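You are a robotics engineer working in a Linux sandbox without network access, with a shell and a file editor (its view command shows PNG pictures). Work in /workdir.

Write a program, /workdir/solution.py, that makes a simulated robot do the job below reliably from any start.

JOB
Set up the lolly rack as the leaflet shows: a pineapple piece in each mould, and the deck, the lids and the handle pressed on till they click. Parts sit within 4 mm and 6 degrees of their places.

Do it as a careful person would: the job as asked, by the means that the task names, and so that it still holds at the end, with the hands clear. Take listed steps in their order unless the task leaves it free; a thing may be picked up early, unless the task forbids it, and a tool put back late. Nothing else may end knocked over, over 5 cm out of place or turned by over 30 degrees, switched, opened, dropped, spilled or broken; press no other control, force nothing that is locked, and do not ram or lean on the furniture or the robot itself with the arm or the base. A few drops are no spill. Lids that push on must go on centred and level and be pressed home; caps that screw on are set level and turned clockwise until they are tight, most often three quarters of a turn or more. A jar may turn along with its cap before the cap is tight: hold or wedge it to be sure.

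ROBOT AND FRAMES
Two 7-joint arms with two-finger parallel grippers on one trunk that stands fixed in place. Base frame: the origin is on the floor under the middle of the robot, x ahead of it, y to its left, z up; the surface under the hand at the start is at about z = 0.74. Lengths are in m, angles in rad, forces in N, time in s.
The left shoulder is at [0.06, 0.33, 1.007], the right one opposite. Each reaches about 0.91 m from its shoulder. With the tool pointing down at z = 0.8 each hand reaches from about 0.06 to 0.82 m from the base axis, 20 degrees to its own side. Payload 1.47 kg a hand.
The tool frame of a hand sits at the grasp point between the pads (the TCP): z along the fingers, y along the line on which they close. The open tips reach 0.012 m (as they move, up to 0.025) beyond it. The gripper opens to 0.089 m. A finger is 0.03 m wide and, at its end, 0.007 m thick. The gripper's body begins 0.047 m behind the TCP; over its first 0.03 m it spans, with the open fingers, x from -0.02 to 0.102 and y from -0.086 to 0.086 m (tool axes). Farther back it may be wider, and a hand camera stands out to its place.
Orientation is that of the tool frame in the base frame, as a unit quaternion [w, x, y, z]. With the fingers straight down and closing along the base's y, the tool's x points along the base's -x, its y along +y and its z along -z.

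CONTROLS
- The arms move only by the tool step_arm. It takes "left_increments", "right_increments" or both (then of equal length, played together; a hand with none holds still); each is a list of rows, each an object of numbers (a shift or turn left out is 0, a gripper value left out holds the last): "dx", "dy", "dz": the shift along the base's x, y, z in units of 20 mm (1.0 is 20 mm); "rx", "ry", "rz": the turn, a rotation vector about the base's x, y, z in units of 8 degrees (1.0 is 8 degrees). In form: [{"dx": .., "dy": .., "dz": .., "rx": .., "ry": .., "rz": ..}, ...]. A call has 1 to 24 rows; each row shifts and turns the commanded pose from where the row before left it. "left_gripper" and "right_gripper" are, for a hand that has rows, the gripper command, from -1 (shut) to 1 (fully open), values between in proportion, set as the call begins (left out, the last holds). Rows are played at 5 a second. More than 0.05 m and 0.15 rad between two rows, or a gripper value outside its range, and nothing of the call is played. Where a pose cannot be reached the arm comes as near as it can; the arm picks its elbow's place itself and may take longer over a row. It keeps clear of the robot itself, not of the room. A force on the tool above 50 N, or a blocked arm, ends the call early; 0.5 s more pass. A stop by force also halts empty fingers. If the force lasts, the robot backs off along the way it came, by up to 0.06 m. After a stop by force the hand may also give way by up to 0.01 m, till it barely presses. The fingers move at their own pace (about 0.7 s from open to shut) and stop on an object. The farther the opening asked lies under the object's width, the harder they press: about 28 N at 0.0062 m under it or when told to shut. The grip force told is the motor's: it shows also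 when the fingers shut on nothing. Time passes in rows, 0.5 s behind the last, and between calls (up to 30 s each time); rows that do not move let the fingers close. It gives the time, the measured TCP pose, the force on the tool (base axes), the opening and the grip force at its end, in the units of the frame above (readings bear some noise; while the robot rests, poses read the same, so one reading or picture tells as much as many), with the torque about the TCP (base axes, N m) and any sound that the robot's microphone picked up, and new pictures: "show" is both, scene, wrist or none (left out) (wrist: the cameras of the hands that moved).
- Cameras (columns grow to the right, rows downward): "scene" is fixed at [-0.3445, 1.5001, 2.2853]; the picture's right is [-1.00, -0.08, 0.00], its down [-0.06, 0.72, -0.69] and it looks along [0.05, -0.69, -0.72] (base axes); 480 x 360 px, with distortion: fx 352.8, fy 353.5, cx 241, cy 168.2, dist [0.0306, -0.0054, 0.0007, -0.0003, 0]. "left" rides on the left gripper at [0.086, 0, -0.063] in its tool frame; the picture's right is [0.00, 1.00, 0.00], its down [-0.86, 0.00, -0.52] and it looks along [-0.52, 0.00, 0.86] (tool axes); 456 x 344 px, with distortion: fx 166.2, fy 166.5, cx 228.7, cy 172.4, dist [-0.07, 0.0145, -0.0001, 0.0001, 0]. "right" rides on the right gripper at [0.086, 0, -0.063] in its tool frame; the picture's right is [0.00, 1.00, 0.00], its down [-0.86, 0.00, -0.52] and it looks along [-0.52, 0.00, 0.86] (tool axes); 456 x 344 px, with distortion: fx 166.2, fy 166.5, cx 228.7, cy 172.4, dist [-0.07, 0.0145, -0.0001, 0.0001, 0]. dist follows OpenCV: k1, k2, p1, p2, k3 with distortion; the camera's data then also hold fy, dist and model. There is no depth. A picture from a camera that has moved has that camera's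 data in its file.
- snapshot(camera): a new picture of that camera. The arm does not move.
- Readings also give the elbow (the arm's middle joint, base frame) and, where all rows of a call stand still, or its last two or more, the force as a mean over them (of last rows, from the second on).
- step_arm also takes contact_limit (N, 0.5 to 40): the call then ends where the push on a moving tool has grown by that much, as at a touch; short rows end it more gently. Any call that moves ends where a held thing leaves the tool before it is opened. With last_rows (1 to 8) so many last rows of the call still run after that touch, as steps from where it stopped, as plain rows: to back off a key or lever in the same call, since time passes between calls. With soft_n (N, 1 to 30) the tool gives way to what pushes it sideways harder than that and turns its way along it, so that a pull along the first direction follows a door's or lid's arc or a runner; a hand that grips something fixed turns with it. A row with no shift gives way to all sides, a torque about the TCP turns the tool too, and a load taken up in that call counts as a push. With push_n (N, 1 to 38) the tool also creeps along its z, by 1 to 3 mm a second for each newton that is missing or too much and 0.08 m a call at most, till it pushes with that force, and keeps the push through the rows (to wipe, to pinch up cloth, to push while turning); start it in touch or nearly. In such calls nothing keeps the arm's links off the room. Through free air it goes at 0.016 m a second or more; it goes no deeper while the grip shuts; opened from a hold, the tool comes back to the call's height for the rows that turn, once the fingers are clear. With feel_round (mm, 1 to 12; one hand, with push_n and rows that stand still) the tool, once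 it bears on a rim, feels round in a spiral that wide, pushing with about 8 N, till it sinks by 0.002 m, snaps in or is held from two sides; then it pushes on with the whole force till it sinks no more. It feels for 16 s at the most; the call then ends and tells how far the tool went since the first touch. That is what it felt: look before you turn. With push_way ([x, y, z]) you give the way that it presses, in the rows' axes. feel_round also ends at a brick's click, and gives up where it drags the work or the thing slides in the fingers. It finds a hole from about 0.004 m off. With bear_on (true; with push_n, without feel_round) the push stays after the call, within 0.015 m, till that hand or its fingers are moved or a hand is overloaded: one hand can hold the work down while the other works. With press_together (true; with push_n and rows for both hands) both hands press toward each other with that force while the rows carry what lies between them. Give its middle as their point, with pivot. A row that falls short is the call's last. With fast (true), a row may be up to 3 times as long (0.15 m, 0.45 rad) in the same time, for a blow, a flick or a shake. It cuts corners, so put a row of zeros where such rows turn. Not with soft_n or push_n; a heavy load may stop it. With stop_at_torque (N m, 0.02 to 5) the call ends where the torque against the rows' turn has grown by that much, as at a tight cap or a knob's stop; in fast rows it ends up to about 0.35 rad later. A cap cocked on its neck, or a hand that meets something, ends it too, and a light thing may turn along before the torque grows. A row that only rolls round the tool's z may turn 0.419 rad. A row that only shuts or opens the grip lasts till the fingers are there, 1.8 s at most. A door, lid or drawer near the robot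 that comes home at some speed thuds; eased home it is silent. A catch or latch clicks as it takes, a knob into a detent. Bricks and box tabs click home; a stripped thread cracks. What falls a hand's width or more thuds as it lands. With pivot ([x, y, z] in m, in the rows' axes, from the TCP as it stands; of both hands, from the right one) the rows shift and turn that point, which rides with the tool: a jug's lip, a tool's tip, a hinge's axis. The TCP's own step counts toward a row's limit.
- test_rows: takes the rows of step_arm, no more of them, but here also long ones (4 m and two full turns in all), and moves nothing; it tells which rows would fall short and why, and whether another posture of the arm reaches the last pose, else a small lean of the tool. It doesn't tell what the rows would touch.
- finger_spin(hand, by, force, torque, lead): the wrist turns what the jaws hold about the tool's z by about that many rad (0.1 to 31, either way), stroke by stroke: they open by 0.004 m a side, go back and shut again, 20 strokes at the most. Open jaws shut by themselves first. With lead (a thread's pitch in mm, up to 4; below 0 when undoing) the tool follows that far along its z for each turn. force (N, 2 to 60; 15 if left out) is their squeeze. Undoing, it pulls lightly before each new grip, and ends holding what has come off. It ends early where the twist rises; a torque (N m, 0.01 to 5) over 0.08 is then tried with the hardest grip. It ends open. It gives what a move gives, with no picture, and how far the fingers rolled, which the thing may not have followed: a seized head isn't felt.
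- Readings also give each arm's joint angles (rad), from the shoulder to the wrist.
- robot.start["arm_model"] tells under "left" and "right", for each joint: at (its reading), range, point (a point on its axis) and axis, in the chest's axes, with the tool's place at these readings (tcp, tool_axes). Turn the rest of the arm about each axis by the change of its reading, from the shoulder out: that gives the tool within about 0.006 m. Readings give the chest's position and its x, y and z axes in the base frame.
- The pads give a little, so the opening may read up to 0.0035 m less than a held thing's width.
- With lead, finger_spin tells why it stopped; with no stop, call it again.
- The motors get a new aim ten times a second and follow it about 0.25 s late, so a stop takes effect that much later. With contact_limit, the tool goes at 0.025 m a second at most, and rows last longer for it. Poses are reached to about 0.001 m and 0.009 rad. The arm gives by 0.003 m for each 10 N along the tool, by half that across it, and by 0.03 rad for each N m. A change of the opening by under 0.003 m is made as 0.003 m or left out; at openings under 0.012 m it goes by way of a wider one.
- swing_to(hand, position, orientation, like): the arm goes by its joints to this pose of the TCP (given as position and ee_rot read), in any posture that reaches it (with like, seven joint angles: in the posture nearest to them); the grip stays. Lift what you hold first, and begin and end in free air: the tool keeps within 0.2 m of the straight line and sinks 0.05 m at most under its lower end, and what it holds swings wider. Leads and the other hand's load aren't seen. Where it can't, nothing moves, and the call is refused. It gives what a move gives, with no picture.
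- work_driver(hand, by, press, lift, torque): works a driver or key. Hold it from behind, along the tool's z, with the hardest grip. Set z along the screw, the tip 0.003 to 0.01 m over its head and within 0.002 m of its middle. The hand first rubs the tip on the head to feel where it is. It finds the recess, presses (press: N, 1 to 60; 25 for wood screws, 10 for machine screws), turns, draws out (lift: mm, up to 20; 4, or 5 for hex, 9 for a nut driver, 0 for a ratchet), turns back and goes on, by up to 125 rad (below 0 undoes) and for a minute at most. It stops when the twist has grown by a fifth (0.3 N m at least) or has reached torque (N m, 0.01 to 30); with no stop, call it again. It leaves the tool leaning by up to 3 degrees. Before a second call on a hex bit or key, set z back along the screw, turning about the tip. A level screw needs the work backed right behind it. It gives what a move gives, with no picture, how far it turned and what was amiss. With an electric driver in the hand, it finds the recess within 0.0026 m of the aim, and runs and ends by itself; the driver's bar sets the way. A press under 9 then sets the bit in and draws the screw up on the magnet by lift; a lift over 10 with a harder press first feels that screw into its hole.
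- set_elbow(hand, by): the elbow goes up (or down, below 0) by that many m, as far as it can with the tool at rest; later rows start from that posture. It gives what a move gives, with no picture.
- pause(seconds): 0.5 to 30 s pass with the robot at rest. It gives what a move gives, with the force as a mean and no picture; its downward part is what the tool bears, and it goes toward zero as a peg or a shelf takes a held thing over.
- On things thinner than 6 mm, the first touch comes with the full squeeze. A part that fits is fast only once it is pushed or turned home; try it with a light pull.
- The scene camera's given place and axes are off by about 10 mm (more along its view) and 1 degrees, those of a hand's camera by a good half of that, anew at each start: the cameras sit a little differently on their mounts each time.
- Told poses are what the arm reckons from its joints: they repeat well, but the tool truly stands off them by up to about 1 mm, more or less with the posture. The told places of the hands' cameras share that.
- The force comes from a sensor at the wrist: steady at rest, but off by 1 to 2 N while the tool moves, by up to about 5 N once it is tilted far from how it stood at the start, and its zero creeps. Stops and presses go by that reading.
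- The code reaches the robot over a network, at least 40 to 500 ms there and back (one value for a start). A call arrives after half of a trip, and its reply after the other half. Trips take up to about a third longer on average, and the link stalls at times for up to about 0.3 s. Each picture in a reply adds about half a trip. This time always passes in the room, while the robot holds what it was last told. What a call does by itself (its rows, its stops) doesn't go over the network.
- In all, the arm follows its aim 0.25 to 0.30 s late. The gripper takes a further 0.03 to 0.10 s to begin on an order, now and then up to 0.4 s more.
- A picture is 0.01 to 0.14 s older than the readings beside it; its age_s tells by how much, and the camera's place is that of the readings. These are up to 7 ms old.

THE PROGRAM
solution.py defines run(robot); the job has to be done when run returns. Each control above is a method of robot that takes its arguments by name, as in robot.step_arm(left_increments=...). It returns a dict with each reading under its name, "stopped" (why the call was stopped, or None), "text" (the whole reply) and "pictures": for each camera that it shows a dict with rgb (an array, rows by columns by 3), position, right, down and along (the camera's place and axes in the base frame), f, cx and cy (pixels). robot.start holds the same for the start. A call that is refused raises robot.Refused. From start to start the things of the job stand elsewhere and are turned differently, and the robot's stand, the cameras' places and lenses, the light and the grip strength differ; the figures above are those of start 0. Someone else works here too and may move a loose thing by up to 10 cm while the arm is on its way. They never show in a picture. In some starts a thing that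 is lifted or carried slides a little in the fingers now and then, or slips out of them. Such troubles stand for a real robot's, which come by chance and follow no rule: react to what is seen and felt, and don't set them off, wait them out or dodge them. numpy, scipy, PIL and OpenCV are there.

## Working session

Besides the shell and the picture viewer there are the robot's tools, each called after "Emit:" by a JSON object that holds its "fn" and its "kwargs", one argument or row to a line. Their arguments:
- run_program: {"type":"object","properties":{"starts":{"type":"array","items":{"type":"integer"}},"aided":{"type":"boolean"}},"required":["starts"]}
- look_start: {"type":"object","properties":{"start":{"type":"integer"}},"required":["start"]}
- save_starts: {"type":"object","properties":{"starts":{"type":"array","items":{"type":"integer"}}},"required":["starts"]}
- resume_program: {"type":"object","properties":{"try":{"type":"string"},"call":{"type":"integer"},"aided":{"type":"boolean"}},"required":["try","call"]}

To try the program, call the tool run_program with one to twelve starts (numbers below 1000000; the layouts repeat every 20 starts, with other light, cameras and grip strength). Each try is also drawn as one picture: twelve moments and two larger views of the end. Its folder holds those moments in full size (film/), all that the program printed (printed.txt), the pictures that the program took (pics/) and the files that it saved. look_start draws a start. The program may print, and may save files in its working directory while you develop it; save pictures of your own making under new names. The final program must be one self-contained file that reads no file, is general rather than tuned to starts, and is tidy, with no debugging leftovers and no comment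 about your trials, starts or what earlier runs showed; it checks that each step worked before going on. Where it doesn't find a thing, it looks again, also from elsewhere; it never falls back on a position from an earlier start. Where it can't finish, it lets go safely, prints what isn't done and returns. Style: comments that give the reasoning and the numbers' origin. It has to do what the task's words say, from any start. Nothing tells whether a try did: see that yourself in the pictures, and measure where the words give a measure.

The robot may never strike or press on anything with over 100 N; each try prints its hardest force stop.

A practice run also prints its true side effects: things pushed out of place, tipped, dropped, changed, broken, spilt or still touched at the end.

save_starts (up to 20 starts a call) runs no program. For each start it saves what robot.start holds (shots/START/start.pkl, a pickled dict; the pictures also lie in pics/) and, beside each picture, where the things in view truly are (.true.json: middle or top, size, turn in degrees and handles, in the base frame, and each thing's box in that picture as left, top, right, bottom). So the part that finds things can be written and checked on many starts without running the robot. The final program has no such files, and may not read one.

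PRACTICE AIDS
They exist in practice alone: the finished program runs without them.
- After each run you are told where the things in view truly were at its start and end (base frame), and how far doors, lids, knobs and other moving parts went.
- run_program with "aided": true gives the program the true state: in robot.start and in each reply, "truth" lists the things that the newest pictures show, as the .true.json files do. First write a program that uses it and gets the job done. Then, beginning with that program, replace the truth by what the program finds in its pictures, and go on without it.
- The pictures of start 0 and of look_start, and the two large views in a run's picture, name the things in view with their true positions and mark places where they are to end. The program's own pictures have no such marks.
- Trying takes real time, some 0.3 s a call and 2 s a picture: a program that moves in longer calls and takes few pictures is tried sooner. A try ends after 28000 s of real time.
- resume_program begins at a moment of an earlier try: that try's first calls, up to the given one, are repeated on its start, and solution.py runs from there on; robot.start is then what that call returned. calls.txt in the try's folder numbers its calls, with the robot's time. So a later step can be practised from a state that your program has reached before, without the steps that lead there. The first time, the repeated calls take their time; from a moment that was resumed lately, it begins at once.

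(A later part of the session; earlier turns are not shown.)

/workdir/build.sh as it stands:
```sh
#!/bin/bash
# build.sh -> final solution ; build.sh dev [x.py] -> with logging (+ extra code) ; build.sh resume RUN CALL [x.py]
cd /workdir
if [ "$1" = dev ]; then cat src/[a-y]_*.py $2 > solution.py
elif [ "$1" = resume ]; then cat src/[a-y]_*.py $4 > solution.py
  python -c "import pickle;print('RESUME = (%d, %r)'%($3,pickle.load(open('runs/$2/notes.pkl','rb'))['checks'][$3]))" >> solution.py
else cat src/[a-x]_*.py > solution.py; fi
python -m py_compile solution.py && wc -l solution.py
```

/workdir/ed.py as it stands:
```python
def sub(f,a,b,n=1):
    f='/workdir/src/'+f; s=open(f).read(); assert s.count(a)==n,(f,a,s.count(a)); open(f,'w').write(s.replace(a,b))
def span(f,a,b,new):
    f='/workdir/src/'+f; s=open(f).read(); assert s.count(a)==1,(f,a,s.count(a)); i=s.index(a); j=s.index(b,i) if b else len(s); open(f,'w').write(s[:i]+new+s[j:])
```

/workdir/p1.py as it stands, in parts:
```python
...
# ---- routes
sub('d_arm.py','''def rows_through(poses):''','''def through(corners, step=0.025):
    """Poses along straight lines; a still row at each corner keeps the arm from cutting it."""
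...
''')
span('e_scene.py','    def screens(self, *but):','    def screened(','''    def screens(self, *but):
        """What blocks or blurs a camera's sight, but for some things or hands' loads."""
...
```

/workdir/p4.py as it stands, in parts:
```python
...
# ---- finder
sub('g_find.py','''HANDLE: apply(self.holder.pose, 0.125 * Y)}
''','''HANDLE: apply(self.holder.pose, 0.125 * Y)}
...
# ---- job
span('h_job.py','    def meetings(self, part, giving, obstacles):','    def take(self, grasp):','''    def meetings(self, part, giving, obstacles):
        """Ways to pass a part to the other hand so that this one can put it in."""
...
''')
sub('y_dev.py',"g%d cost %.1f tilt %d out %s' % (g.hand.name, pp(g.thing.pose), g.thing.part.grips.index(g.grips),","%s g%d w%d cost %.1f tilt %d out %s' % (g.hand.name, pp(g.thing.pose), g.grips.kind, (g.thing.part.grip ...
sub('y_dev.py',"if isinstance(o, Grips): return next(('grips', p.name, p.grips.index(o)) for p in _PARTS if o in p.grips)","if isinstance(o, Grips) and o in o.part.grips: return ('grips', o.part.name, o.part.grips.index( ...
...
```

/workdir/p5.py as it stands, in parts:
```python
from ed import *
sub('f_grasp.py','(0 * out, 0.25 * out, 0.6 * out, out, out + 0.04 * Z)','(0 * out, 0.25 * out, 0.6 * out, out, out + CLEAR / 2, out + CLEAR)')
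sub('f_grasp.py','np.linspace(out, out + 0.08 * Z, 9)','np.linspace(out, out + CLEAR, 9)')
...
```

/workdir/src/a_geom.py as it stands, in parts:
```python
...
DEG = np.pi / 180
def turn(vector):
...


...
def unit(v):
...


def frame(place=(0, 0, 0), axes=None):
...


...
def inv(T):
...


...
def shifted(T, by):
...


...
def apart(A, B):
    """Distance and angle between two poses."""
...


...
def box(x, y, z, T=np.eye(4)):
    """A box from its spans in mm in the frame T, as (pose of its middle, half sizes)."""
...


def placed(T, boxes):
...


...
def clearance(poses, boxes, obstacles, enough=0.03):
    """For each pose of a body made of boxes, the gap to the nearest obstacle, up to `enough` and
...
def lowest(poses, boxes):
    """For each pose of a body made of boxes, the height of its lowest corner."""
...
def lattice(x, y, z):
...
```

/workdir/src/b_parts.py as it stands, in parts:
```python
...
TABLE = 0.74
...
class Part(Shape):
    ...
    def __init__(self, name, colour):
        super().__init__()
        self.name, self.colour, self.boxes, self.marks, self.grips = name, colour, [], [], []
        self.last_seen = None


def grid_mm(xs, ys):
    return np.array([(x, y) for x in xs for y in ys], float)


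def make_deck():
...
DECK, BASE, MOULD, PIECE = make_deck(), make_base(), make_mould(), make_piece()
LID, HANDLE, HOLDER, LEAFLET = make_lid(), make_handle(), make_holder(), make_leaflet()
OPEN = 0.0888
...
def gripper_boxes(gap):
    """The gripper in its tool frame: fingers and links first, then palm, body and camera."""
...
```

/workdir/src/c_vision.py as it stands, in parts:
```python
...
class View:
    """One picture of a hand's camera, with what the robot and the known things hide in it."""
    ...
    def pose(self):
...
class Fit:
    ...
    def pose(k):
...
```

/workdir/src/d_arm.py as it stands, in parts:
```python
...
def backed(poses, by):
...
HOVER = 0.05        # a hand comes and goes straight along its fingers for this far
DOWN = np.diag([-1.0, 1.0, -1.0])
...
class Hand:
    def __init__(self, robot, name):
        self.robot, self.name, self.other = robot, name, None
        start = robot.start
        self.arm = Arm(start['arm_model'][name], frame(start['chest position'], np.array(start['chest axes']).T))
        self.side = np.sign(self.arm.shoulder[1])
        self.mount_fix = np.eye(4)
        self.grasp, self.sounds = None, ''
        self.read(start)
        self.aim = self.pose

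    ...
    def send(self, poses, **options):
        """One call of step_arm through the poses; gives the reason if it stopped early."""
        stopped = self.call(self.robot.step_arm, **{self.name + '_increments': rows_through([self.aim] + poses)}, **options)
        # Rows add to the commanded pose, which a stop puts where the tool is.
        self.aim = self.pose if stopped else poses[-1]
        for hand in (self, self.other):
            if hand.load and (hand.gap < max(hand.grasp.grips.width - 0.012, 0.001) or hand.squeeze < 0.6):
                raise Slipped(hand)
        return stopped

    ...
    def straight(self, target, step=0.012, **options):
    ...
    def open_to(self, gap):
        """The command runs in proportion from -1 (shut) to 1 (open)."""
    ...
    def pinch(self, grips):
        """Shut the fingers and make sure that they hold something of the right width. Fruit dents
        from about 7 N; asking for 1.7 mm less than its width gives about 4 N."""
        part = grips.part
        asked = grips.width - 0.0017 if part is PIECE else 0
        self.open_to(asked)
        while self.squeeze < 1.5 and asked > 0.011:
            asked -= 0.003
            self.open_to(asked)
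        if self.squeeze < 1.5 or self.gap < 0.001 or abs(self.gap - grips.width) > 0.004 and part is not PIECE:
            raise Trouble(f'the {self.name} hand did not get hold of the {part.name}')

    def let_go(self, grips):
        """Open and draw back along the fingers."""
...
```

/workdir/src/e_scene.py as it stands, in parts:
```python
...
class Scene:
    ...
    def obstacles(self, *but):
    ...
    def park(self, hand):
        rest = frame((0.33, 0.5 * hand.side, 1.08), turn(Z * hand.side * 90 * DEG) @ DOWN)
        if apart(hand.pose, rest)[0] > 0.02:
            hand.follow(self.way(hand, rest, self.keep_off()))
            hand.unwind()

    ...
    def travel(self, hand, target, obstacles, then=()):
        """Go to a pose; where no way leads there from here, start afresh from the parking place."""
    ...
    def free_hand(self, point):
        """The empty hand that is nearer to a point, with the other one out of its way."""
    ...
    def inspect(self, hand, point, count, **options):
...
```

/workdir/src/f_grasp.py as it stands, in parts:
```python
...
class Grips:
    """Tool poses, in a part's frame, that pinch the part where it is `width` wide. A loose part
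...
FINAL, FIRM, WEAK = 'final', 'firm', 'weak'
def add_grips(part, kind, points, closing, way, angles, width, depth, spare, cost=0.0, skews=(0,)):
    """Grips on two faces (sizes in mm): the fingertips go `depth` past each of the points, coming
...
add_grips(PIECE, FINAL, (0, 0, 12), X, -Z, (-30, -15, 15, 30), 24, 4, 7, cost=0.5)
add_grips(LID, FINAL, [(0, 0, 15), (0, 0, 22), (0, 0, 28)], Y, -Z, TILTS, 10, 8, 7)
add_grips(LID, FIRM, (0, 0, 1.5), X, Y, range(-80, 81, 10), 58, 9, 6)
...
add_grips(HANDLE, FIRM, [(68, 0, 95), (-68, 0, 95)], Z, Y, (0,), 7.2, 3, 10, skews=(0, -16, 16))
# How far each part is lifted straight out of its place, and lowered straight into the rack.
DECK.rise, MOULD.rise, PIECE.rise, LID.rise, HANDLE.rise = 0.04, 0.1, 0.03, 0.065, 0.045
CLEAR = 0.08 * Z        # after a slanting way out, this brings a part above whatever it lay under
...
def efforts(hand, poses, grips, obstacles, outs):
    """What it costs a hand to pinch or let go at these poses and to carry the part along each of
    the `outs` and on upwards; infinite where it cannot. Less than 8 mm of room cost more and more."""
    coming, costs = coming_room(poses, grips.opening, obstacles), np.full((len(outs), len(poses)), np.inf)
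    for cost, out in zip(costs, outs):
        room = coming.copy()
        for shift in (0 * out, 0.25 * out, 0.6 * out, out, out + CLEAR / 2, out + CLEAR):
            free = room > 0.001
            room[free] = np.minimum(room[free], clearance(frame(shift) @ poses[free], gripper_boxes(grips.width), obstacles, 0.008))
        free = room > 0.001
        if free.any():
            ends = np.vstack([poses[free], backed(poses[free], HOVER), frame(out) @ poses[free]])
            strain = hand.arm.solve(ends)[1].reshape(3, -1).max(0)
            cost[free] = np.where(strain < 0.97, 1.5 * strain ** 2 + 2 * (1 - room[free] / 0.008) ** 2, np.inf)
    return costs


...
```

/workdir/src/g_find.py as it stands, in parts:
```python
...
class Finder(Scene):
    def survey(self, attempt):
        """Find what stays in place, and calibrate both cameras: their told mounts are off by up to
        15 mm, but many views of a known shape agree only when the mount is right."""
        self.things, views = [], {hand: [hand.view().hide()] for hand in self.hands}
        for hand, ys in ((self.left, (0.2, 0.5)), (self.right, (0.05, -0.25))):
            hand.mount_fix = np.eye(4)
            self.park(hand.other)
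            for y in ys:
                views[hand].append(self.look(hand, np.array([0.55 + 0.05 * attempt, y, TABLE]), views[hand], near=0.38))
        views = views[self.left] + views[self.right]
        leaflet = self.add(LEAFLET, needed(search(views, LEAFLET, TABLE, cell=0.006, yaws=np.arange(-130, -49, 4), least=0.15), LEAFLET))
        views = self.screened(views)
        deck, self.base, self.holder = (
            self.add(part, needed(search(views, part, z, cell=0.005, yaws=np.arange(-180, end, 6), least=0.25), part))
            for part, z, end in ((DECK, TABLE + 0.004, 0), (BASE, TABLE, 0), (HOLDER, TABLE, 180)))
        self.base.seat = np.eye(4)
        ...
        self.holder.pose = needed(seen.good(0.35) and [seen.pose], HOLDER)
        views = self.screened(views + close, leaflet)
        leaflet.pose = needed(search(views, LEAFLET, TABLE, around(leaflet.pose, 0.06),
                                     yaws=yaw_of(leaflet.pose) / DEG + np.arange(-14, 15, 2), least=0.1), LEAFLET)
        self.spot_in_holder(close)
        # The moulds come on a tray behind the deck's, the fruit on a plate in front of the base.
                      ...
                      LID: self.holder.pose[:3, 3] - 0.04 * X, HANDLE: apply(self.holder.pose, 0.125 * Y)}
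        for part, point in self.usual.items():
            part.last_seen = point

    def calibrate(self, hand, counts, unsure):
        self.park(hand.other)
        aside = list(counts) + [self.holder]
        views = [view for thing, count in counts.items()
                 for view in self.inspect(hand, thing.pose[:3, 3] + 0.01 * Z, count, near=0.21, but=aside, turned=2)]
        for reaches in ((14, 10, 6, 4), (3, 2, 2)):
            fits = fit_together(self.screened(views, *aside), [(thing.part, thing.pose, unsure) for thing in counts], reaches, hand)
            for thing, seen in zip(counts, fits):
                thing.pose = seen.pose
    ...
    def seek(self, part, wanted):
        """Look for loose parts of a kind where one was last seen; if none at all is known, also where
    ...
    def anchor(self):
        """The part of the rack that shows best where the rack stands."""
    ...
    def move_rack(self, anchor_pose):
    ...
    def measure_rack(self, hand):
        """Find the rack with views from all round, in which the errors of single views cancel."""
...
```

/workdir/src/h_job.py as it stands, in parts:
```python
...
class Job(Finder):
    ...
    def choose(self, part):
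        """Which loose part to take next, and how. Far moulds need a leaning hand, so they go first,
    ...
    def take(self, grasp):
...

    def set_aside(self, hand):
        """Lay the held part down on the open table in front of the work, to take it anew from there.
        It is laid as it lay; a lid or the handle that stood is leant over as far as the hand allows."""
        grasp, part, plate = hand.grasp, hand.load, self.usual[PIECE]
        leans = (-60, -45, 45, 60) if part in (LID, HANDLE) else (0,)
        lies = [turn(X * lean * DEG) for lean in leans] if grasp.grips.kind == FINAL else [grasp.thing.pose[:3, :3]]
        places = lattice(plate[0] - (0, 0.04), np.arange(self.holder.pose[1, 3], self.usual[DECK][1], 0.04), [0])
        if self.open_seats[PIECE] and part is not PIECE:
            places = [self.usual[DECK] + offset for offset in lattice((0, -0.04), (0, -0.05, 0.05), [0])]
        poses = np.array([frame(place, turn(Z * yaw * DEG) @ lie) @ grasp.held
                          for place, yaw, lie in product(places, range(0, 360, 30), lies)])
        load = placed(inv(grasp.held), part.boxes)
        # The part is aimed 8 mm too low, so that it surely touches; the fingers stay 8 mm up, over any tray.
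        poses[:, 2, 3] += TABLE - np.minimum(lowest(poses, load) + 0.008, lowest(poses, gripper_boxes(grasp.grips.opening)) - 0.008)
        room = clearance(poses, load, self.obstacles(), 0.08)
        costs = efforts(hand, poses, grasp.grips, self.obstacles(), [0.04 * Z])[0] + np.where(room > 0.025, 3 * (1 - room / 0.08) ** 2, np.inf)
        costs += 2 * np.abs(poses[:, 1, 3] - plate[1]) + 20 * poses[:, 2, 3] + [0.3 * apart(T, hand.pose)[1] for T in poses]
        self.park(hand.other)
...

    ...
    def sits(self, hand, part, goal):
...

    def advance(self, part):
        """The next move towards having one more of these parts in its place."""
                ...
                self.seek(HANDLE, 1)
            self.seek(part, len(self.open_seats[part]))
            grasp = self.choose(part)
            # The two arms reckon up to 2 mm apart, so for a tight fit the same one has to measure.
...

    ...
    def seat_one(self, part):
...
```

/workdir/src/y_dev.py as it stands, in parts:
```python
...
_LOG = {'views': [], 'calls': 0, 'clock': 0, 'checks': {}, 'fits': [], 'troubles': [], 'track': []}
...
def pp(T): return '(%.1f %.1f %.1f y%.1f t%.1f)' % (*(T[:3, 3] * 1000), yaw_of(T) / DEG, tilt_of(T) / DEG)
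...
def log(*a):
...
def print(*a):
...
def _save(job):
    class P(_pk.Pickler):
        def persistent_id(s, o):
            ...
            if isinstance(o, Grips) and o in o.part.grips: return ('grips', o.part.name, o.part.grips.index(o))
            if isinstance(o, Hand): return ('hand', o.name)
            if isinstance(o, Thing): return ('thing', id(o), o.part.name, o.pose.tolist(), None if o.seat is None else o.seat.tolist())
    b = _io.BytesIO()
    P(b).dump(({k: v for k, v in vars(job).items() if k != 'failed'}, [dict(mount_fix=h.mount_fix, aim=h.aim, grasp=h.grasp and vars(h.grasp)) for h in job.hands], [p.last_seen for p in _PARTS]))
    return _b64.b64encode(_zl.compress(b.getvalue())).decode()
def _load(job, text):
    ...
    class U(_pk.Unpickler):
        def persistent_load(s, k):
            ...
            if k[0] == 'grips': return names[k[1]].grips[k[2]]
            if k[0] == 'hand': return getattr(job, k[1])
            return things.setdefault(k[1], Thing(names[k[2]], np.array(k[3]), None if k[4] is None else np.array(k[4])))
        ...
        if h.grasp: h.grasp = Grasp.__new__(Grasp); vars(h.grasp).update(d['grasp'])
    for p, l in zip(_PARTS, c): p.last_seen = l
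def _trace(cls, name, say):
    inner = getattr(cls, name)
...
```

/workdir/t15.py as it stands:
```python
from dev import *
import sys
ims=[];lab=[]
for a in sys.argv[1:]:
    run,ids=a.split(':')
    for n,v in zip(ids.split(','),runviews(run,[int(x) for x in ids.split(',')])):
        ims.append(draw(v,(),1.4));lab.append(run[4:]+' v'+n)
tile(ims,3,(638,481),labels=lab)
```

```bash
cd /workdir && cat > p6.py <<'E'
from ed import *
sub('y_dev.py',"""            if isinstance(o, Hand): return""","""            if isinstance(o, Grips): return ('adhoc', o.part.name, {k: v for k, v in vars(o).items() if k != 'part'})
            if isinstance(o, Hand): return""")
sub('y_dev.py',"""            if k[0] == 'hand': return""","""            if k[0] == 'adhoc': return Grips(names[k[1]], **k[2])
            if k[0] == 'hand': return""")
sub('y_dev.py',"dict(mount_fix=h.mount_fix, aim=h.aim,","dict(mount_fix=h.mount_fix, aim=h.aim, patch=h.patch,")
sub('y_dev.py',"""    for p, l in zip(_PARTS, c): p.last_seen = l""","""    for p, l in zip(_PARTS, c): p.last_seen = l
    job.mark_patches()""")
sub('d_arm.py',"""        self.grasp, self.sounds = None, ''
        self.read""","""        self.grasp, self.sounds, self.patch = None, '', None
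        self.read""")
span('d_arm.py',"""        \"\"\"Shut the fingers and make sure""","""        if self.squeeze < 1.5 or self.gap < 0.001""","""        \"\"\"Shut the fingers and make sure that they hold something of the right width. Fruit dents
        from about 7 N; asking for 1.7 mm less than its width gives about 4 N, and each mm more 4.5 N.
        The fingers make no move under 3 mm, so a step of 1 mm goes by way of a wider opening.\"\"\"
        part = grips.part
        asked = grips.width + (0.002 if grips.kind == WEAK else -0.0017) if part is PIECE else 0
        self.open_to(asked)
        while self.squeeze < 1.5 and asked > max(grips.width - 0.008, 0.009):
            asked -= 0.001
            self.open_to(asked + 0.005)
            self.open_to(asked)
""")
sub('d_arm.py',"hand.gap < max(hand.grasp.grips.width - 0.012, 0.001)","hand.gap < max(hand.grasp.grips.width - 0.012, 0.001)")
sub('e_scene.py',"""        rest = frame((0.33, 0.5 * hand.side, 1.08), turn(Z * hand.side * 90 * DEG) @ DOWN)
""","""        \"\"\"Take a hand out of the way; with a load it stays over the table, in case that slips.\"\"\"
        place = hand.patch + 0.29 * Z if hand.load else (0.33, 0.5 * hand.side, 1.08)
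        rest = frame(place, turn(Z * hand.side * 90 * DEG) @ DOWN)
""")
sub('f_grasp.py',"""add_grips(LID, FINAL, [""","""add_grips(PIECE, FINAL, (0, 0, 16), Y, -Z, (0,), 16, 11, 4, cost=1.5)
add_grips(PIECE, FINAL, (0, 0, 12), Y, -Z, (-30, -15, 15, 30), 16, 4, 4, cost=2)
add_grips(LID, FINAL, [""")
sub('f_grasp.py',"""            ends = np.vstack([poses[free], backed(poses[free], HOVER), frame(out) @ poses[free]])""",
"""            ends = np.vstack([poses[free], backed(poses[free], HOVER), frame(out + CLEAR * out[:2].any()) @ poses[free]])""")
sub('g_find.py',"""        for part, point in self.usual.items():
            part.last_seen = point
""","""        for part, point in self.usual.items():
            part.last_seen = point
        self.mark_patches()

    def mark_patches(self):
        \"\"\"Each hand's free patch of table, away from the edges, which lie 0.2 m in front of the deck's
        middle and 0.33 m or more right of the holder's.\"\"\"
        deck, holder = self.usual[DECK] * (1, 1, 0), self.holder.pose[:3, 3] * (1, 1, 0)
        self.left.patch, self.right.patch = deck + TABLE * Z, holder - 0.22 * Y + TABLE * Z
        self.brinks = [box((-1000, -200), (-2000, 2000), (0, 2000), frame(deck)), box((-2000, 2000), (-1000, -330), (0, 2000), frame(holder))]
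""")
span('h_job.py',"""    def set_aside(self, hand):""","""        self.park(hand.other)
        for k in np.argsort(costs)[:8]:""","""    def set_aside(self, hand):
        \"\"\"Lay the held part down on the hand's free patch, to take it anew from there. It is laid as
        it lay; a lid or the handle that stood is leant over as far as the hand allows.\"\"\"
        grasp, part = hand.grasp, hand.load
        leans = (-60, -45, 45, 60) if part in (LID, HANDLE) else (0,)
        lies = [turn(X * lean * DEG) for lean in leans] if grasp.grips.kind == FINAL else [grasp.thing.pose[:3, :3]]
        offsets = lattice((0, -0.02, -0.05, 0.05), (0, -0.025, 0.025, -0.075, 0.075), [0])
        places, yaws, lies = zip(*product(hand.patch + offsets, range(0, 360, 30), lies))
        poses = np.array([frame(place, turn(Z * yaw * DEG) @ lie) @ frame(-part.middle) @ grasp.held
                          for place, yaw, lie in zip(places, yaws, lies)])
        load = placed(inv(grasp.held), part.boxes)
        # The part is aimed 8 mm too low, so that it surely touches; the fingers stay 8 mm up, over any tray.
        poses[:, 2, 3] += TABLE - np.minimum(lowest(poses, load) + 0.008, lowest(poses, gripper_boxes(grasp.grips.opening)) - 0.008)
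        room = clearance(poses, load, self.obstacles() + self.brinks, 0.08)
        costs = efforts(hand, poses, grasp.grips, self.obstacles(), [0.04 * Z])[0] + np.where(room > 0.02, 3 * (1 - room / 0.08) ** 2, np.inf)
        costs += 4 * np.linalg.norm(places - hand.patch, axis=1) + 20 * poses[:, 2, 3] + [0.3 * apart(T, hand.pose)[1] for T in poses]
""")
sub('b_parts.py',"""        self.last_seen = None

""","""        self.last_seen = None

    @property
    def middle(self):
        return np.mean([pose[:3, 3] for pose, _ in self.boxes], 0)

""")
E
python p6.py && ./build.sh dev && python t18.py; grep -n "pinch" runs/018_start3/log.txt | tail -3 | cut -c1-170
```

```text
1997 solution.py
017_start3 556 right lid (669.7 -293.5 761.4 y-82.0 t117.6) firm w58 cost 2.0 route 21 2s
     lay (513.3 -470.1 757.4 y-82.0 t117.6) tool (516.2 -469.6 813.8 y7.9 t172.4)
017_start3 556 right lid (377.0 -394.7 757.1 y-106.8 t112.0) firm w58 cost 0.1 route 7 2s
     lay (516.3 -470.4 755.9 y-106.8 t112.0) tool (514.6 -469.7 812.6 y-16.7 t177.9)
017_start5 553 right lid (441.6 -45.0 758.1 y73.7 t98.1) firm w58 cost 0.0 route 17 4s
     lay (562.9 -267.8 758.1 y73.7 t98.1) tool (561.9 -267.7 814.9 y-16.5 t168.1)
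017_start5 553 right lid (719.0 -111.8 761.2 y98.7 t117.8) weak w57 cost 3.0 route 15 11s
     lay (563.0 -268.5 752.8 y98.7 t117.8) tool (573.5 -268.4 824.7 y-2.3 t174.5)
132:[v60 c302 490s]    ['take', 'pinch'] right [381.0, 89.1, 774.1] F [0.1, -0.2, 0.1] [0.04, 0.0, -0.01] gap 0.0236 4.0  
141:[v63 c322 520s]    ['take', 'pinch'] right [424.0, 81.0, 774.1] F [0.1, -0.2, 0.1] [0.03, 0.01, 0.01] gap 0.024 3.6  
150:[v66 c343 555s]    ['take', 'pinch'] right [378.5, 4.3, 778.7] F [0.1, -0.9, -0.3] [0.13, -0.05, 0.04] gap 0.0252 1.6  
```

```bash
cd /workdir && cat > p7.py <<'E'
from ed import *
sub('y_dev.py',"    job.mark_patches()","    job.mark_patches(); job.usual.setdefault(BASE, job.usual[PIECE] + .17 * X)")
sub('f_grasp.py',"""# How far each part is lifted""","""# The rack is slid by an end wall of the bare base, or by a socket of the deck once that is on.
add_grips(BASE, WEAK, [(112, -20, 54), (112, 20, 54)], X, -Z, (-30, -15, 0, 15, 30), 11.4, 14, 8)
add_grips(BASE, WEAK, (112, 0, 71), Y, -Z, (-15, 0, 15), 21, 7, 4)
# How far each part is lifted""")
sub('g_find.py',"""        for part, point in self.usual.items():
            part.last_seen = point
""","""        for part, point in self.usual.items():
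            part.last_seen = point
        self.usual[BASE] = self.base.pose[:3, 3]
""")
sub('h_job.py',"""    def advance(self, part):""","""    def draw_rack_back(self):
        \"\"\"The rack's far row is in reach up to 0.65 m between its middle and the left shoulder. If
        someone has moved it farther, slide it a little way back towards where it stood.\"\"\"
        hand, base, grips = self.left, self.base, BASE.grips[self.anchor() is not self.base]
        back = (self.usual[BASE] - base.pose[:3, 3]) * (1, 1, 0)
        if np.linalg.norm(back) < 0.02 or np.linalg.norm((base.pose[:3, 3] - hand.arm.shoulder)[:2]) < 0.65:
            return
        costs = efforts(hand, base.pose @ grips.poses, grips, self.obstacles(base, self.anchor()), [0 * Z])[0] + grips.costs
        if np.isfinite(costs.min()):
            at = base.pose @ grips.poses[costs.argmin()]
            self.park(hand.other)
            hand.open_to(grips.opening)
            self.travel(hand, backed(at, HOVER), self.obstacles(), then=[at])
            try:
                hand.straight(at, 0.005, contact_limit=6)
                hand.pinch(grips)
                hand.straight(shifted(at, unit(back) * min(np.linalg.norm(back), 0.045)), 0.003, contact_limit=12)
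            finally:
                hand.let_go(grips)
                self.move_rack(shifted(self.anchor().pose, (backed(hand.pose, -HOVER) - at)[:3, 3] * (1, 1, 0)))
                self.measure_rack(hand)
        self.usual[BASE] = base.pose[:3, 3]

    def count_in_fallen_piece(self):
        \"\"\"A piece that was lost over the rack may have landed in an empty mould.\"\"\"
        seats, lost = self.open_seats[PIECE], PIECE.last_seen
        for k in reversed(range(len(seats))):
            goal = self.base.pose @ seats[k]
            if np.linalg.norm((goal[:3, 3] - lost)[:2]) < 0.08 and self.sits(self.free_hand(lost), PIECE, goal):
                del seats[k]
                PIECE.last_seen = None
                return True
        return False

    def advance(self, part):""")
sub('h_job.py',"""            self.seek(part, len(self.open_seats[part]))
            grasp""","""            if part is PIECE and PIECE.last_seen is not None and self.count_in_fallen_piece():
                return None
            self.draw_rack_back()
            self.seek(part, len(self.open_seats[part]))
            grasp""")
E
python p7.py && ./build.sh dev; grep -n "CHECKPOINT\|PRINT" runs/018_start1/log.txt | sed -n 1,16p | cut -c1-120; python - <<'E'
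from dev import *
print([len(g.poses) for g in BASE.grips],[len(g.poses) for g in PIECE.grips])
E
cat runs/018_start1/calls.txt | sed -n 1,4p | cut -c1-200; wc -l runs/018_start1/calls.txt
```

```text
2038 solution.py
16:[v21 c82 156s] advance deck open 1 known 1  CHECKPOINT 82
22:[v26 c114 220s] advance deck open 1 known 0  CHECKPOINT 114
27:[v35 c149 284s] PRINT starting over: the rack was not where it had been
28:[v35 c149 284s] advance deck open 1 known 0  CHECKPOINT 149
46:[v38 c176 330s] advance mould open 6 known 0  CHECKPOINT 176
66:[v43 c201 370s] advance mould open 6 known 5  CHECKPOINT 201
72:[v45 c210 389s] advance mould open 5 known 5  CHECKPOINT 210
76:[v46 c218 405s] advance mould open 5 known 4  CHECKPOINT 218
82:[v48 c229 427s] advance mould open 4 known 4  CHECKPOINT 229
86:[v49 c238 444s] advance mould open 4 known 3  CHECKPOINT 238
92:[v51 c247 460s] advance mould open 3 known 3  CHECKPOINT 247
96:[v52 c255 477s] advance mould open 3 known 2  CHECKPOINT 255
102:[v54 c266 500s] advance mould open 2 known 2  CHECKPOINT 266
106:[v55 c275 518s] advance mould open 2 known 1  CHECKPOINT 275
112:[v57 c284 537s] advance mould open 1 known 1  CHECKPOINT 284
116:[v58 c292 554s] advance mould open 1 known 0  CHECKPOINT 292
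[120, 36] [2, 8, 2, 8]
1 0.1 s snapshot
2 0.5 s snapshot
3 0.8 s test_rows
4 4.8 s step_arm
590 runs/018_start1/calls.txt
```

```bash
cd /workdir && ./build.sh resume 018_start1 284
```

```text
2039 solution.py
```

Emit:
{"fn": "resume_program", "kwargs": {
  "try": "018_start1",
  "call": 284
}}

```text
start 1: the program ran to its end; ended at 1676 s after 632 calls; force stops 0; side effects: none; picture: runs/019_start1/film.png
truly, at the start (base frame, m): lolly rack base middle [0.662, 0.159, 0.772], turned -93.0 degrees; tall lolly mould middle [0.738, 0.532, 0.786], turned -90.0 degrees; pineapple piece middle [0.493, 0.213, 0.752], turned -92.0 degrees; tall lolly mould middle [0.738, 0.45, 0.786], turned -90.0 degrees; pineapple piece middle [0.491, 0.15, 0.752], turned 94.0 degrees; tall lolly mould middle [0.847, 0.468, 0.782], turned 5.0 degrees; pineapple piece middle [0.489, 0.095, 0.752], turned -101.0 degrees; tall lolly mould middle [0.678, 0.532, 0.786], turned -90.0 degrees; pineapple piece middle [0.535, 0.212, 0.752], turned 95.0 degrees; tall lolly mould middle [0.678, 0.45, 0.786], turned -90.0 degrees; pineapple piece middle [0.533, 0.149, 0.752], turned -93.0 degrees; tall lolly mould middle [0.678, 0.368, 0.786], turned -90.0 degrees; pineapple piece middle [0.531, 0.093, 0.752], turned 83.0 degrees; rack deck middle [0.58, 0.45, 0.754], turned -90.0 degrees; stick lid middle [0.667, -0.063, 0.792], turned -91.0 degrees; stick lid middle [0.442, -0.161, 0.755], turned 4.0 degrees
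truly, at the end (base frame, m): lolly rack base middle [0.682, 0.149, 0.772], turned -91.0 degrees; tall lolly mould middle [0.645, 0.081, 0.788], turned -91.0 degrees; tall lolly mould middle [0.719, 0.217, 0.788], turned -91.0 degrees; tall lolly mould middle [0.647, 0.217, 0.788], turned -91.0 degrees; tall lolly mould middle [0.645, 0.15, 0.788], turned 89.0 degrees; tall lolly mould middle [0.716, 0.081, 0.788], turned -91.0 degrees; pineapple piece middle [0.717, 0.22, 0.758], turned 87.0 degrees; tall lolly mould middle [0.718, 0.149, 0.788], turned 89.0 degrees; rack deck middle [0.682, 0.149, 0.806], turned -91.0 degrees; stick lid middle [0.645, 0.081, 0.824], turned -90.0 degrees; stick lid middle [0.719, 0.217, 0.824], turned -91.0 degrees; stick lid middle [0.716, 0.081, 0.824], turned -91.0 degrees; stick lid middle [0.647, 0.217, 0.824], turned -91.0 degrees; stick lid middle [0.645, 0.15, 0.824], turned -91.0 degrees; stick lid middle [0.718, 0.149, 0.824], turned -92.0 degrees; carrying handle middle [0.682, 0.149, 0.851], turned -91.0 degrees
1676 s, 3 notes; last: The rack is set up.
```

```bash
cd /workdir && cat > x5.py <<'E'

_truth = [None]
_snap = Hand.view
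def view(self):
    r = self.robot.snapshot(camera=self.name)
    v = View(r['pictures'][self.name], self, placed(self.pose, gripper_boxes(self.gap)) + placed(self.other.pose, gripper_boxes(self.other.gap)))
    _LOG['views'][-1]['truth'] = r.get('truth')
    return v
Hand.view = view
def assemble(job):
    job.seat_one(DECK)
    rng = np.random.default_rng(int(job.base.pose[0, 3] * 1e4))
    job.seek(MOULD, 6)
    d, b = job.usual[DECK], job.base.pose[:3, 3]
    places = [None, d + (0, .23, 0), b + rng.normal(size=3) * .03, d + (-.02, .04, 0), (d + b) / 2 + (.05, 0, 0), d + (.15, 0, 0)]
    spots = []
    for p in places:
        try:
            g = job.choose(MOULD); job.take(g); h = g.hand
            p = h.pose[:3, 3] if p is None else p
            T = frame((p[0], p[1], rng.uniform(.94, 1.0)), turn(np.r_[rng.normal(size=2) * .12, rng.uniform(-.6, .6)]) @ h.pose[:3, :3])
            job.travel(h, T, job.obstacles())
            h.grasp = None; h.open_to(OPEN); spots.append(p); log('DROP', pp(T))
        except Trouble as e: print(e)
    _LOG['checks'][_LOG['calls']] = _save(job)
    for p in spots:
        log('SPOT', p)
        try: job.inspect(job.left, np.r_[p[:2], TABLE + .05], 4, near=.21)
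        except Trouble as e: print(e)
Job.assemble = assemble
E
./build.sh dev x5.py
```

```text
2068 solution.py
```

Emit:
{"fn": "run_program", "kwargs": {
  "starts": [0,3,8,11,13,16],
  "aided": true
}}

```text
start 0: the program ran to its end; ended at 517 s after 298 calls; force stops 0; side effects: set cup0 on the floor; picture: runs/020_start0/film.png
truly, at the start (base frame, m): lolly rack base middle [0.547, 0.223, 0.772], turned -88.0 degrees; tall lolly mould middle [0.637, 0.594, 0.786], turned -90.0 degrees; pineapple piece middle [0.367, 0.257, 0.752], turned -89.0 degrees; tall lolly mould middle [0.637, 0.512, 0.786], turned -90.0 degrees; pineapple piece middle [0.367, 0.195, 0.752], turned 97.0 degrees; tall lolly mould middle [0.696, 0.548, 0.782], turned 56.0 degrees; pineapple piece middle [0.368, 0.14, 0.752], turned -98.0 degrees; tall lolly mould middle [0.577, 0.594, 0.786], turned -90.0 degrees; pineapple piece middle [0.409, 0.259, 0.752], turned 98.0 degrees; tall lolly mould middle [0.577, 0.512, 0.786], turned -90.0 degrees; pineapple piece middle [0.409, 0.195, 0.752], turned -91.0 degrees; tall lolly mould middle [0.577, 0.43, 0.786], turned -90.0 degrees; pineapple piece middle [0.41, 0.139, 0.752], turned 86.0 degrees; rack deck middle [0.479, 0.512, 0.754], turned -90.0 degrees; stick lid middle [0.57, -0.007, 0.792], turned -85.0 degrees; stick lid middle [0.537, -0.146, 0.763], turned -152.0 degrees
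truly, at the end (base frame, m): lolly rack base middle [0.546, 0.223, 0.772], turned -88.0 degrees; tall lolly mould middle [0.755, 0.548, 0.754], turned 81.0 degrees; tall lolly mould middle [0.5, 0.518, 0.758], turned -109.0 degrees; tall lolly mould middle [0.611, 0.363, 0.771], turned 83.0 degrees; tall lolly mould middle [0.597, 0.526, 0.772], turned -116.0 degrees; rack deck middle [0.546, 0.223, 0.806], turned -88.0 degrees; stick lid middle [0.537, -0.282, 0.761], turned -10.0 degrees; stick lid middle [0.36, -0.096, 0.761], turned 175.0 degrees; mould tray middle [0.539, 0.512, 0.749], turned -90.0 degrees
517 s, 1 notes; last: Not in place: 6 x mould, 6 x pineapple piece, 6 x lid, 1 x handle.

start 3: the program ran to its end; ended at 442 s after 296 calls; force stops 0; side effects: set cup0 on the floor; picture: runs/020_start3/film.png
truly, at the start (base frame, m): lolly rack base middle [0.546, 0.034, 0.772], turned -92.0 degrees; tall lolly mould middle [0.638, 0.432, 0.786], turned -90.0 degrees; pineapple piece middle [0.383, 0.089, 0.752], turned -101.0 degrees; tall lolly mould middle [0.638, 0.35, 0.786], turned -90.0 degrees; pineapple piece middle [0.371, 0.028, 0.752], turned 85.0 degrees; tall lolly mould middle [0.701, 0.311, 0.782], turned 102.0 degrees; pineapple piece middle [0.36, -0.026, 0.752], turned -110.0 degrees; tall lolly mould middle [0.578, 0.432, 0.786], turned -90.0 degrees; pineapple piece middle [0.424, 0.082, 0.752], turned 86.0 degrees; tall lolly mould middle [0.578, 0.35, 0.786], turned -90.0 degrees; pineapple piece middle [0.412, 0.02, 0.752], turned -103.0 degrees; tall lolly mould middle [0.578, 0.268, 0.786], turned -90.0 degrees; pineapple piece middle [0.401, -0.035, 0.752], turned 74.0 degrees; rack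 deck middle [0.48, 0.35, 0.754], turned -90.0 degrees; stick lid middle [0.56, -0.168, 0.792], turned -90.0 degrees; stick lid middle [0.385, -0.397, 0.761], turned -107.0 degrees
truly, at the end (base frame, m): lolly rack base middle [0.546, 0.034, 0.772], turned -92.0 degrees; tall lolly mould middle [0.454, -0.009, 0.759], turned -175.0 degrees; tall lolly mould middle [0.7, 0.311, 0.782], turned 74.0 degrees; tall lolly mould middle [0.437, 0.48, 0.776], turned -89.0 degrees; tall lolly mould middle [0.688, 0.368, 0.765], turned -38.0 degrees; tall lolly mould middle [0.607, 0.193, 0.759], turned -87.0 degrees; rack deck middle [0.546, 0.034, 0.806], turned -92.0 degrees; stick lid middle [0.56, -0.168, 0.792], turned -90.0 degrees; stick lid middle [0.385, -0.397, 0.761], turned -107.0 degrees; stick lid middle [0.664, -0.294, 0.765], turned -83.0 degrees; stick lid middle [0.47, -0.168, 0.792], turned -90.0 degrees; stick lid middle [0.47, -0.25, 0.792], turned -90.0 degrees; stick lid middle [0.385, -0.278, 0.759], turned 83.0 degrees; carrying handle middle [0.64, -0.25, 0.795], turned -90.0 degrees; mould tray middle [0.54, 0.35, 0.749], turned -90.0 degrees
441 s, 1 notes; last: Not in place: 6 x mould, 6 x pineapple piece, 6 x lid, 1 x handle.

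start 8: the program ran to its end; ended at 520 s after 303 calls; force stops 0; side effects: none; picture: runs/020_start8/film.png
truly, at the start (base frame, m): lolly rack base middle [0.509, 0.149, 0.772], turned -89.0 degrees; tall lolly mould middle [0.593, 0.524, 0.786], turned -90.0 degrees; pineapple piece middle [0.315, 0.234, 0.752], turned -88.0 degrees; tall lolly mould middle [0.593, 0.442, 0.786], turned -90.0 degrees; pineapple piece middle [0.318, 0.171, 0.752], turned 98.0 degrees; tall lolly mould middle [0.593, 0.36, 0.786], turned -90.0 degrees; pineapple piece middle [0.32, 0.116, 0.752], turned -97.0 degrees; tall lolly mould middle [0.533, 0.524, 0.786], turned -90.0 degrees; pineapple piece middle [0.357, 0.236, 0.752], turned 99.0 degrees; tall lolly mould middle [0.533, 0.442, 0.786], turned -90.0 degrees; pineapple piece middle [0.359, 0.172, 0.752], turned -89.0 degrees; tall lolly mould middle [0.754, 0.435, 0.782], turned 152.0 degrees; pineapple piece middle [0.362, 0.117, 0.752], turned 87.0 degrees; rack deck middle [0.435, 0.442, 0.754], turned -90.0 degrees; stick lid middle [0.518, -0.052, 0.792], turned -86.0 degrees; stick lid middle [0.524, -0.133, 0.792], turned -86.0 degrees
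truly, at the end (base frame, m): lolly rack base middle [0.507, 0.15, 0.772], turned -89.0 degrees; tall lolly mould middle [0.42, 0.594, 0.772], turned -92.0 degrees; tall lolly mould middle [0.368, 0.074, 0.762], turned -5.0 degrees; tall lolly mould middle [0.372, 0.443, 0.764], turned -68.0 degrees; tall lolly mould middle [0.523, 0.298, 0.797], turned -141.0 degrees; tall lolly mould middle [0.643, 0.486, 0.765], turned -41.0 degrees; tall lolly mould middle [0.665, 0.406, 0.76], turned 100.0 degrees; rack deck middle [0.507, 0.15, 0.806], turned -89.0 degrees; stick lid middle [0.518, -0.052, 0.792], turned -86.0 degrees; stick lid middle [0.524, -0.133, 0.792], turned -86.0 degrees; stick lid middle [0.338, -0.228, 0.761], turned -140.0 degrees; stick lid middle [0.429, -0.058, 0.792], turned -86.0 degrees; stick lid middle [0.321, -0.141, 0.761], turned -128.0 degrees; stick lid middle [0.514, -0.22, 0.792], turned 88.0 degrees; carrying handle middle [0.604, -0.128, 0.795], turned -86.0 degrees; mould tray middle [0.495, 0.442, 0.749], turned -90.0 degrees
519 s, 1 notes; last: Not in place: 6 x mould, 6 x pineapple piece, 6 x lid, 1 x handle.

start 11: the program ran to its end; ended at 467 s after 302 calls; force stops 0; side effects: set cup0 on the floor; picture: runs/020_start11/film.png
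truly, at the start (base frame, m): lolly rack base middle [0.512, 0.201, 0.772], turned -92.0 degrees; tall lolly mould middle [0.588, 0.582, 0.786], turned -90.0 degrees; pineapple piece middle [0.342, 0.263, 0.752], turned -88.0 degrees; tall lolly mould middle [0.588, 0.5, 0.786], turned -90.0 degrees; pineapple piece middle [0.344, 0.2, 0.752], turned 98.0 degrees; tall lolly mould middle [0.684, 0.509, 0.782], turned -112.0 degrees; pineapple piece middle [0.346, 0.145, 0.752], turned -97.0 degrees; tall lolly mould middle [0.528, 0.582, 0.786], turned -90.0 degrees; pineapple piece middle [0.384, 0.265, 0.752], turned 99.0 degrees; tall lolly mould middle [0.528, 0.5, 0.786], turned -90.0 degrees; pineapple piece middle [0.386, 0.202, 0.752], turned -89.0 degrees; tall lolly mould middle [0.528, 0.418, 0.786], turned -90.0 degrees; pineapple piece middle [0.388, 0.146, 0.752], turned 87.0 degrees; rack deck middle [0.43, 0.5, 0.754], turned -90.0 degrees; stick lid middle [0.51, -0.018, 0.792], turned -90.0 degrees; stick lid middle [0.51, -0.1, 0.792], turned -90.0 degrees
truly, at the end (base frame, m): lolly rack base middle [0.511, 0.201, 0.772], turned -92.0 degrees; tall lolly mould middle [0.638, 0.129, 0.754], turned -171.0 degrees; tall lolly mould middle [0.647, 0.412, 0.764], turned -176.0 degrees; tall lolly mould middle [0.412, 0.472, 0.768], turned -88.0 degrees; tall lolly mould middle [0.521, 0.348, 0.792], turned -49.0 degrees; tall lolly mould middle [0.592, 0.431, 0.772], turned -173.0 degrees; rack deck middle [0.511, 0.201, 0.806], turned -92.0 degrees; stick lid middle [0.418, -0.223, 0.792], turned -1.0 degrees; stick lid middle [0.42, -0.018, 0.792], turned -90.0 degrees; stick lid middle [0.343, -0.214, 0.761], turned -97.0 degrees; stick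 lid middle [0.288, -0.09, 0.761], turned -43.0 degrees; mould tray middle [0.49, 0.5, 0.749], turned -90.0 degrees; long fruit dish middle [0.365, 0.204, 0.744], turned -88.0 degrees
466 s, 1 notes; last: Not in place: 6 x mould, 6 x pineapple piece, 6 x lid, 1 x handle.

start 13: the program ran to its end; ended at 507 s after 295 calls; force stops 0; side effects: set cup0 on the floor; picture: runs/020_start13/film.png
truly, at the start (base frame, m): lolly rack base middle [0.512, 0.149, 0.772], turned -92.0 degrees; tall lolly mould middle [0.591, 0.535, 0.786], turned -90.0 degrees; pineapple piece middle [0.321, 0.239, 0.752], turned -85.0 degrees; tall lolly mould middle [0.59, 0.453, 0.786], turned -90.0 degrees; pineapple piece middle [0.327, 0.177, 0.752], turned 101.0 degrees; tall lolly mould middle [0.59, 0.371, 0.786], turned -90.0 degrees; pineapple piece middle [0.332, 0.122, 0.752], turned -94.0 degrees; tall lolly mould middle [0.531, 0.536, 0.786], turned -90.0 degrees; pineapple piece middle [0.363, 0.244, 0.752], turned 102.0 degrees; tall lolly mould middle [0.53, 0.454, 0.786], turned -90.0 degrees; pineapple piece middle [0.368, 0.18, 0.752], turned -86.0 degrees; tall lolly mould middle [0.685, 0.464, 0.782], turned -172.0 degrees; pineapple piece middle [0.373, 0.125, 0.752], turned 90.0 degrees; rack deck middle [0.432, 0.454, 0.754], turned -90.0 degrees; stick lid middle [0.522, -0.063, 0.792], turned -89.0 degrees; stick lid middle [0.314, -0.154, 0.761], turned 150.0 degrees
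truly, at the end (base frame, m): lolly rack base middle [0.511, 0.15, 0.772], turned -93.0 degrees; pineapple piece middle [0.321, 0.239, 0.752], turned -85.0 degrees; tall lolly mould middle [0.295, 0.094, 0.761], turned -65.0 degrees; pineapple piece middle [0.327, 0.177, 0.752], turned 101.0 degrees; tall lolly mould middle [0.455, 0.528, 0.758], turned -63.0 degrees; pineapple piece middle [0.323, 0.149, 0.752], turned -86.0 degrees; tall lolly mould middle [0.463, 0.354, 0.762], turned -176.0 degrees; pineapple piece middle [0.363, 0.244, 0.752], turned 102.0 degrees; tall lolly mould middle [0.496, 0.433, 0.77], turned -85.0 degrees; pineapple piece middle [0.368, 0.18, 0.752], turned -86.0 degrees; tall lolly mould middle [0.813, 0.458, 0.754], turned 63.0 degrees; pineapple piece middle [0.347, 0.129, 0.752], turned 142.0 degrees; rack deck middle [0.511, 0.15, 0.806], turned -93.0 degrees; stick lid middle [0.522, -0.063, 0.792], turned -89.0 degrees; stick lid middle [0.314, -0.154, 0.761], turned 150.0 degrees; stick lid middle [0.326, -0.292, 0.761], turned -61.0 degrees
507 s, 1 notes; last: Not in place: 6 x mould, 6 x pineapple piece, 6 x lid, 1 x handle.

start 16: the program ran to its end; ended at 497 s after 293 calls; force stops 0; side effects: none; picture: runs/020_start16/film.png
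truly, at the start (base frame, m): lolly rack base middle [0.576, 0.14, 0.772], turned -91.0 degrees; tall lolly mould middle [0.688, 0.532, 0.786], turned -90.0 degrees; pineapple piece middle [0.401, 0.23, 0.752], turned -89.0 degrees; tall lolly mould middle [0.688, 0.45, 0.786], turned -90.0 degrees; pineapple piece middle [0.402, 0.167, 0.752], turned 97.0 degrees; tall lolly mould middle [0.688, 0.368, 0.786], turned -90.0 degrees; pineapple piece middle [0.402, 0.112, 0.752], turned -98.0 degrees; tall lolly mould middle [0.628, 0.532, 0.786], turned -90.0 degrees; pineapple piece middle [0.443, 0.232, 0.752], turned 98.0 degrees; tall lolly mould middle [0.628, 0.45, 0.786], turned -90.0 degrees; pineapple piece middle [0.444, 0.168, 0.752], turned -91.0 degrees; tall lolly mould middle [0.786, 0.534, 0.782], turned -80.0 degrees; pineapple piece middle [0.444, 0.112, 0.752], turned 86.0 degrees; rack deck middle [0.53, 0.45, 0.754], turned -90.0 degrees; stick lid middle [0.61, -0.068, 0.792], turned -90.0 degrees; stick lid middle [0.61, -0.15, 0.792], turned -90.0 degrees
truly, at the end (base frame, m): lolly rack base middle [0.575, 0.139, 0.772], turned -91.0 degrees; tall lolly mould middle [0.622, 0.641, 0.754], turned -136.0 degrees; tall lolly mould middle [0.695, 0.176, 0.754], turned 113.0 degrees; tall lolly mould middle [0.453, 0.64, 0.764], turned -53.0 degrees; tall lolly mould middle [0.605, 0.296, 0.79], turned -125.0 degrees; pineapple piece middle [0.443, 0.232, 0.752], turned 98.0 degrees; tall lolly mould middle [0.761, 0.477, 0.76], turned -48.0 degrees; pineapple piece middle [0.444, 0.168, 0.752], turned -91.0 degrees; tall lolly mould middle [0.859, 0.482, 0.756], turned -138.0 degrees; pineapple piece middle [0.444, 0.112, 0.752], turned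 86.0 degrees; rack deck middle [0.575, 0.139, 0.806], turned -91.0 degrees; stick lid middle [0.61, -0.068, 0.792], turned -90.0 degrees; stick lid middle [0.61, -0.15, 0.792], turned -90.0 degrees; stick lid middle [0.566, -0.232, 0.765], turned -1.0 degrees; stick lid middle [0.52, -0.068, 0.792], turned -90.0 degrees; stick lid middle [0.476, -0.25, 0.769], turned 179.0 degrees
496 s, 1 notes; last: Not in place: 6 x mould, 6 x pineapple piece, 6 x lid, 1 x handle.
```

```bash
cd /workdir; grep -h "SPOT" runs/020_start8/log.txt | cut -c1-60; python - <<'E'
import pickle
sh=pickle.load(open('runs/020_start8/shots.pkl','rb'));print(len(sh));print([t for t in sh[-5]['truth'] if 'tall' in t['name']][:3])
E
python t15.py 020_start8:46,54,58 020_start11:50,58,62 020_start16:50,54,62
```

```text
[v38 c221 394s] SPOT [0.7497 0.438  0.9374]
[v42 c234 412s] SPOT [0.43490625 0.67278883 0.74542191]
[v46 c248 437s] SPOT [0.46478972 0.17304438 0.73734629]
[v50 c261 452s] SPOT [0.41490625 0.48278883 0.74542191]
[v54 c274 476s] SPOT [0.52172901 0.29620938 0.74309576]
[v58 c288 500s] SPOT [0.58490625 0.44278883 0.74542191]
63
[{'name': 'tall lolly mould', 'centre': [0.42, 0.594, 0.772], 'size': [0.054, 0.032, 0.085], 'yaw': -92.0, 'tilt': 74, 'foot_top_z': [0.734, 0.81]}, {'name': 'tall lolly mould', 'centre': [0.368, 0.074, 0.762], 'size': [0.054, 0.032, 0.085], 'yaw': -5.0, 'tilt': 87, 'foot_top_z': [0.744, 0.78]}, {'name': 'tall lolly mould', 'centre': [0.372, 0.443, 0.764], 'size': [0.054, 0.032, 0.085], 'yaw': -68.0, 'tilt': 80, 'foot_top_z': [0.739, 0.788]}]
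```

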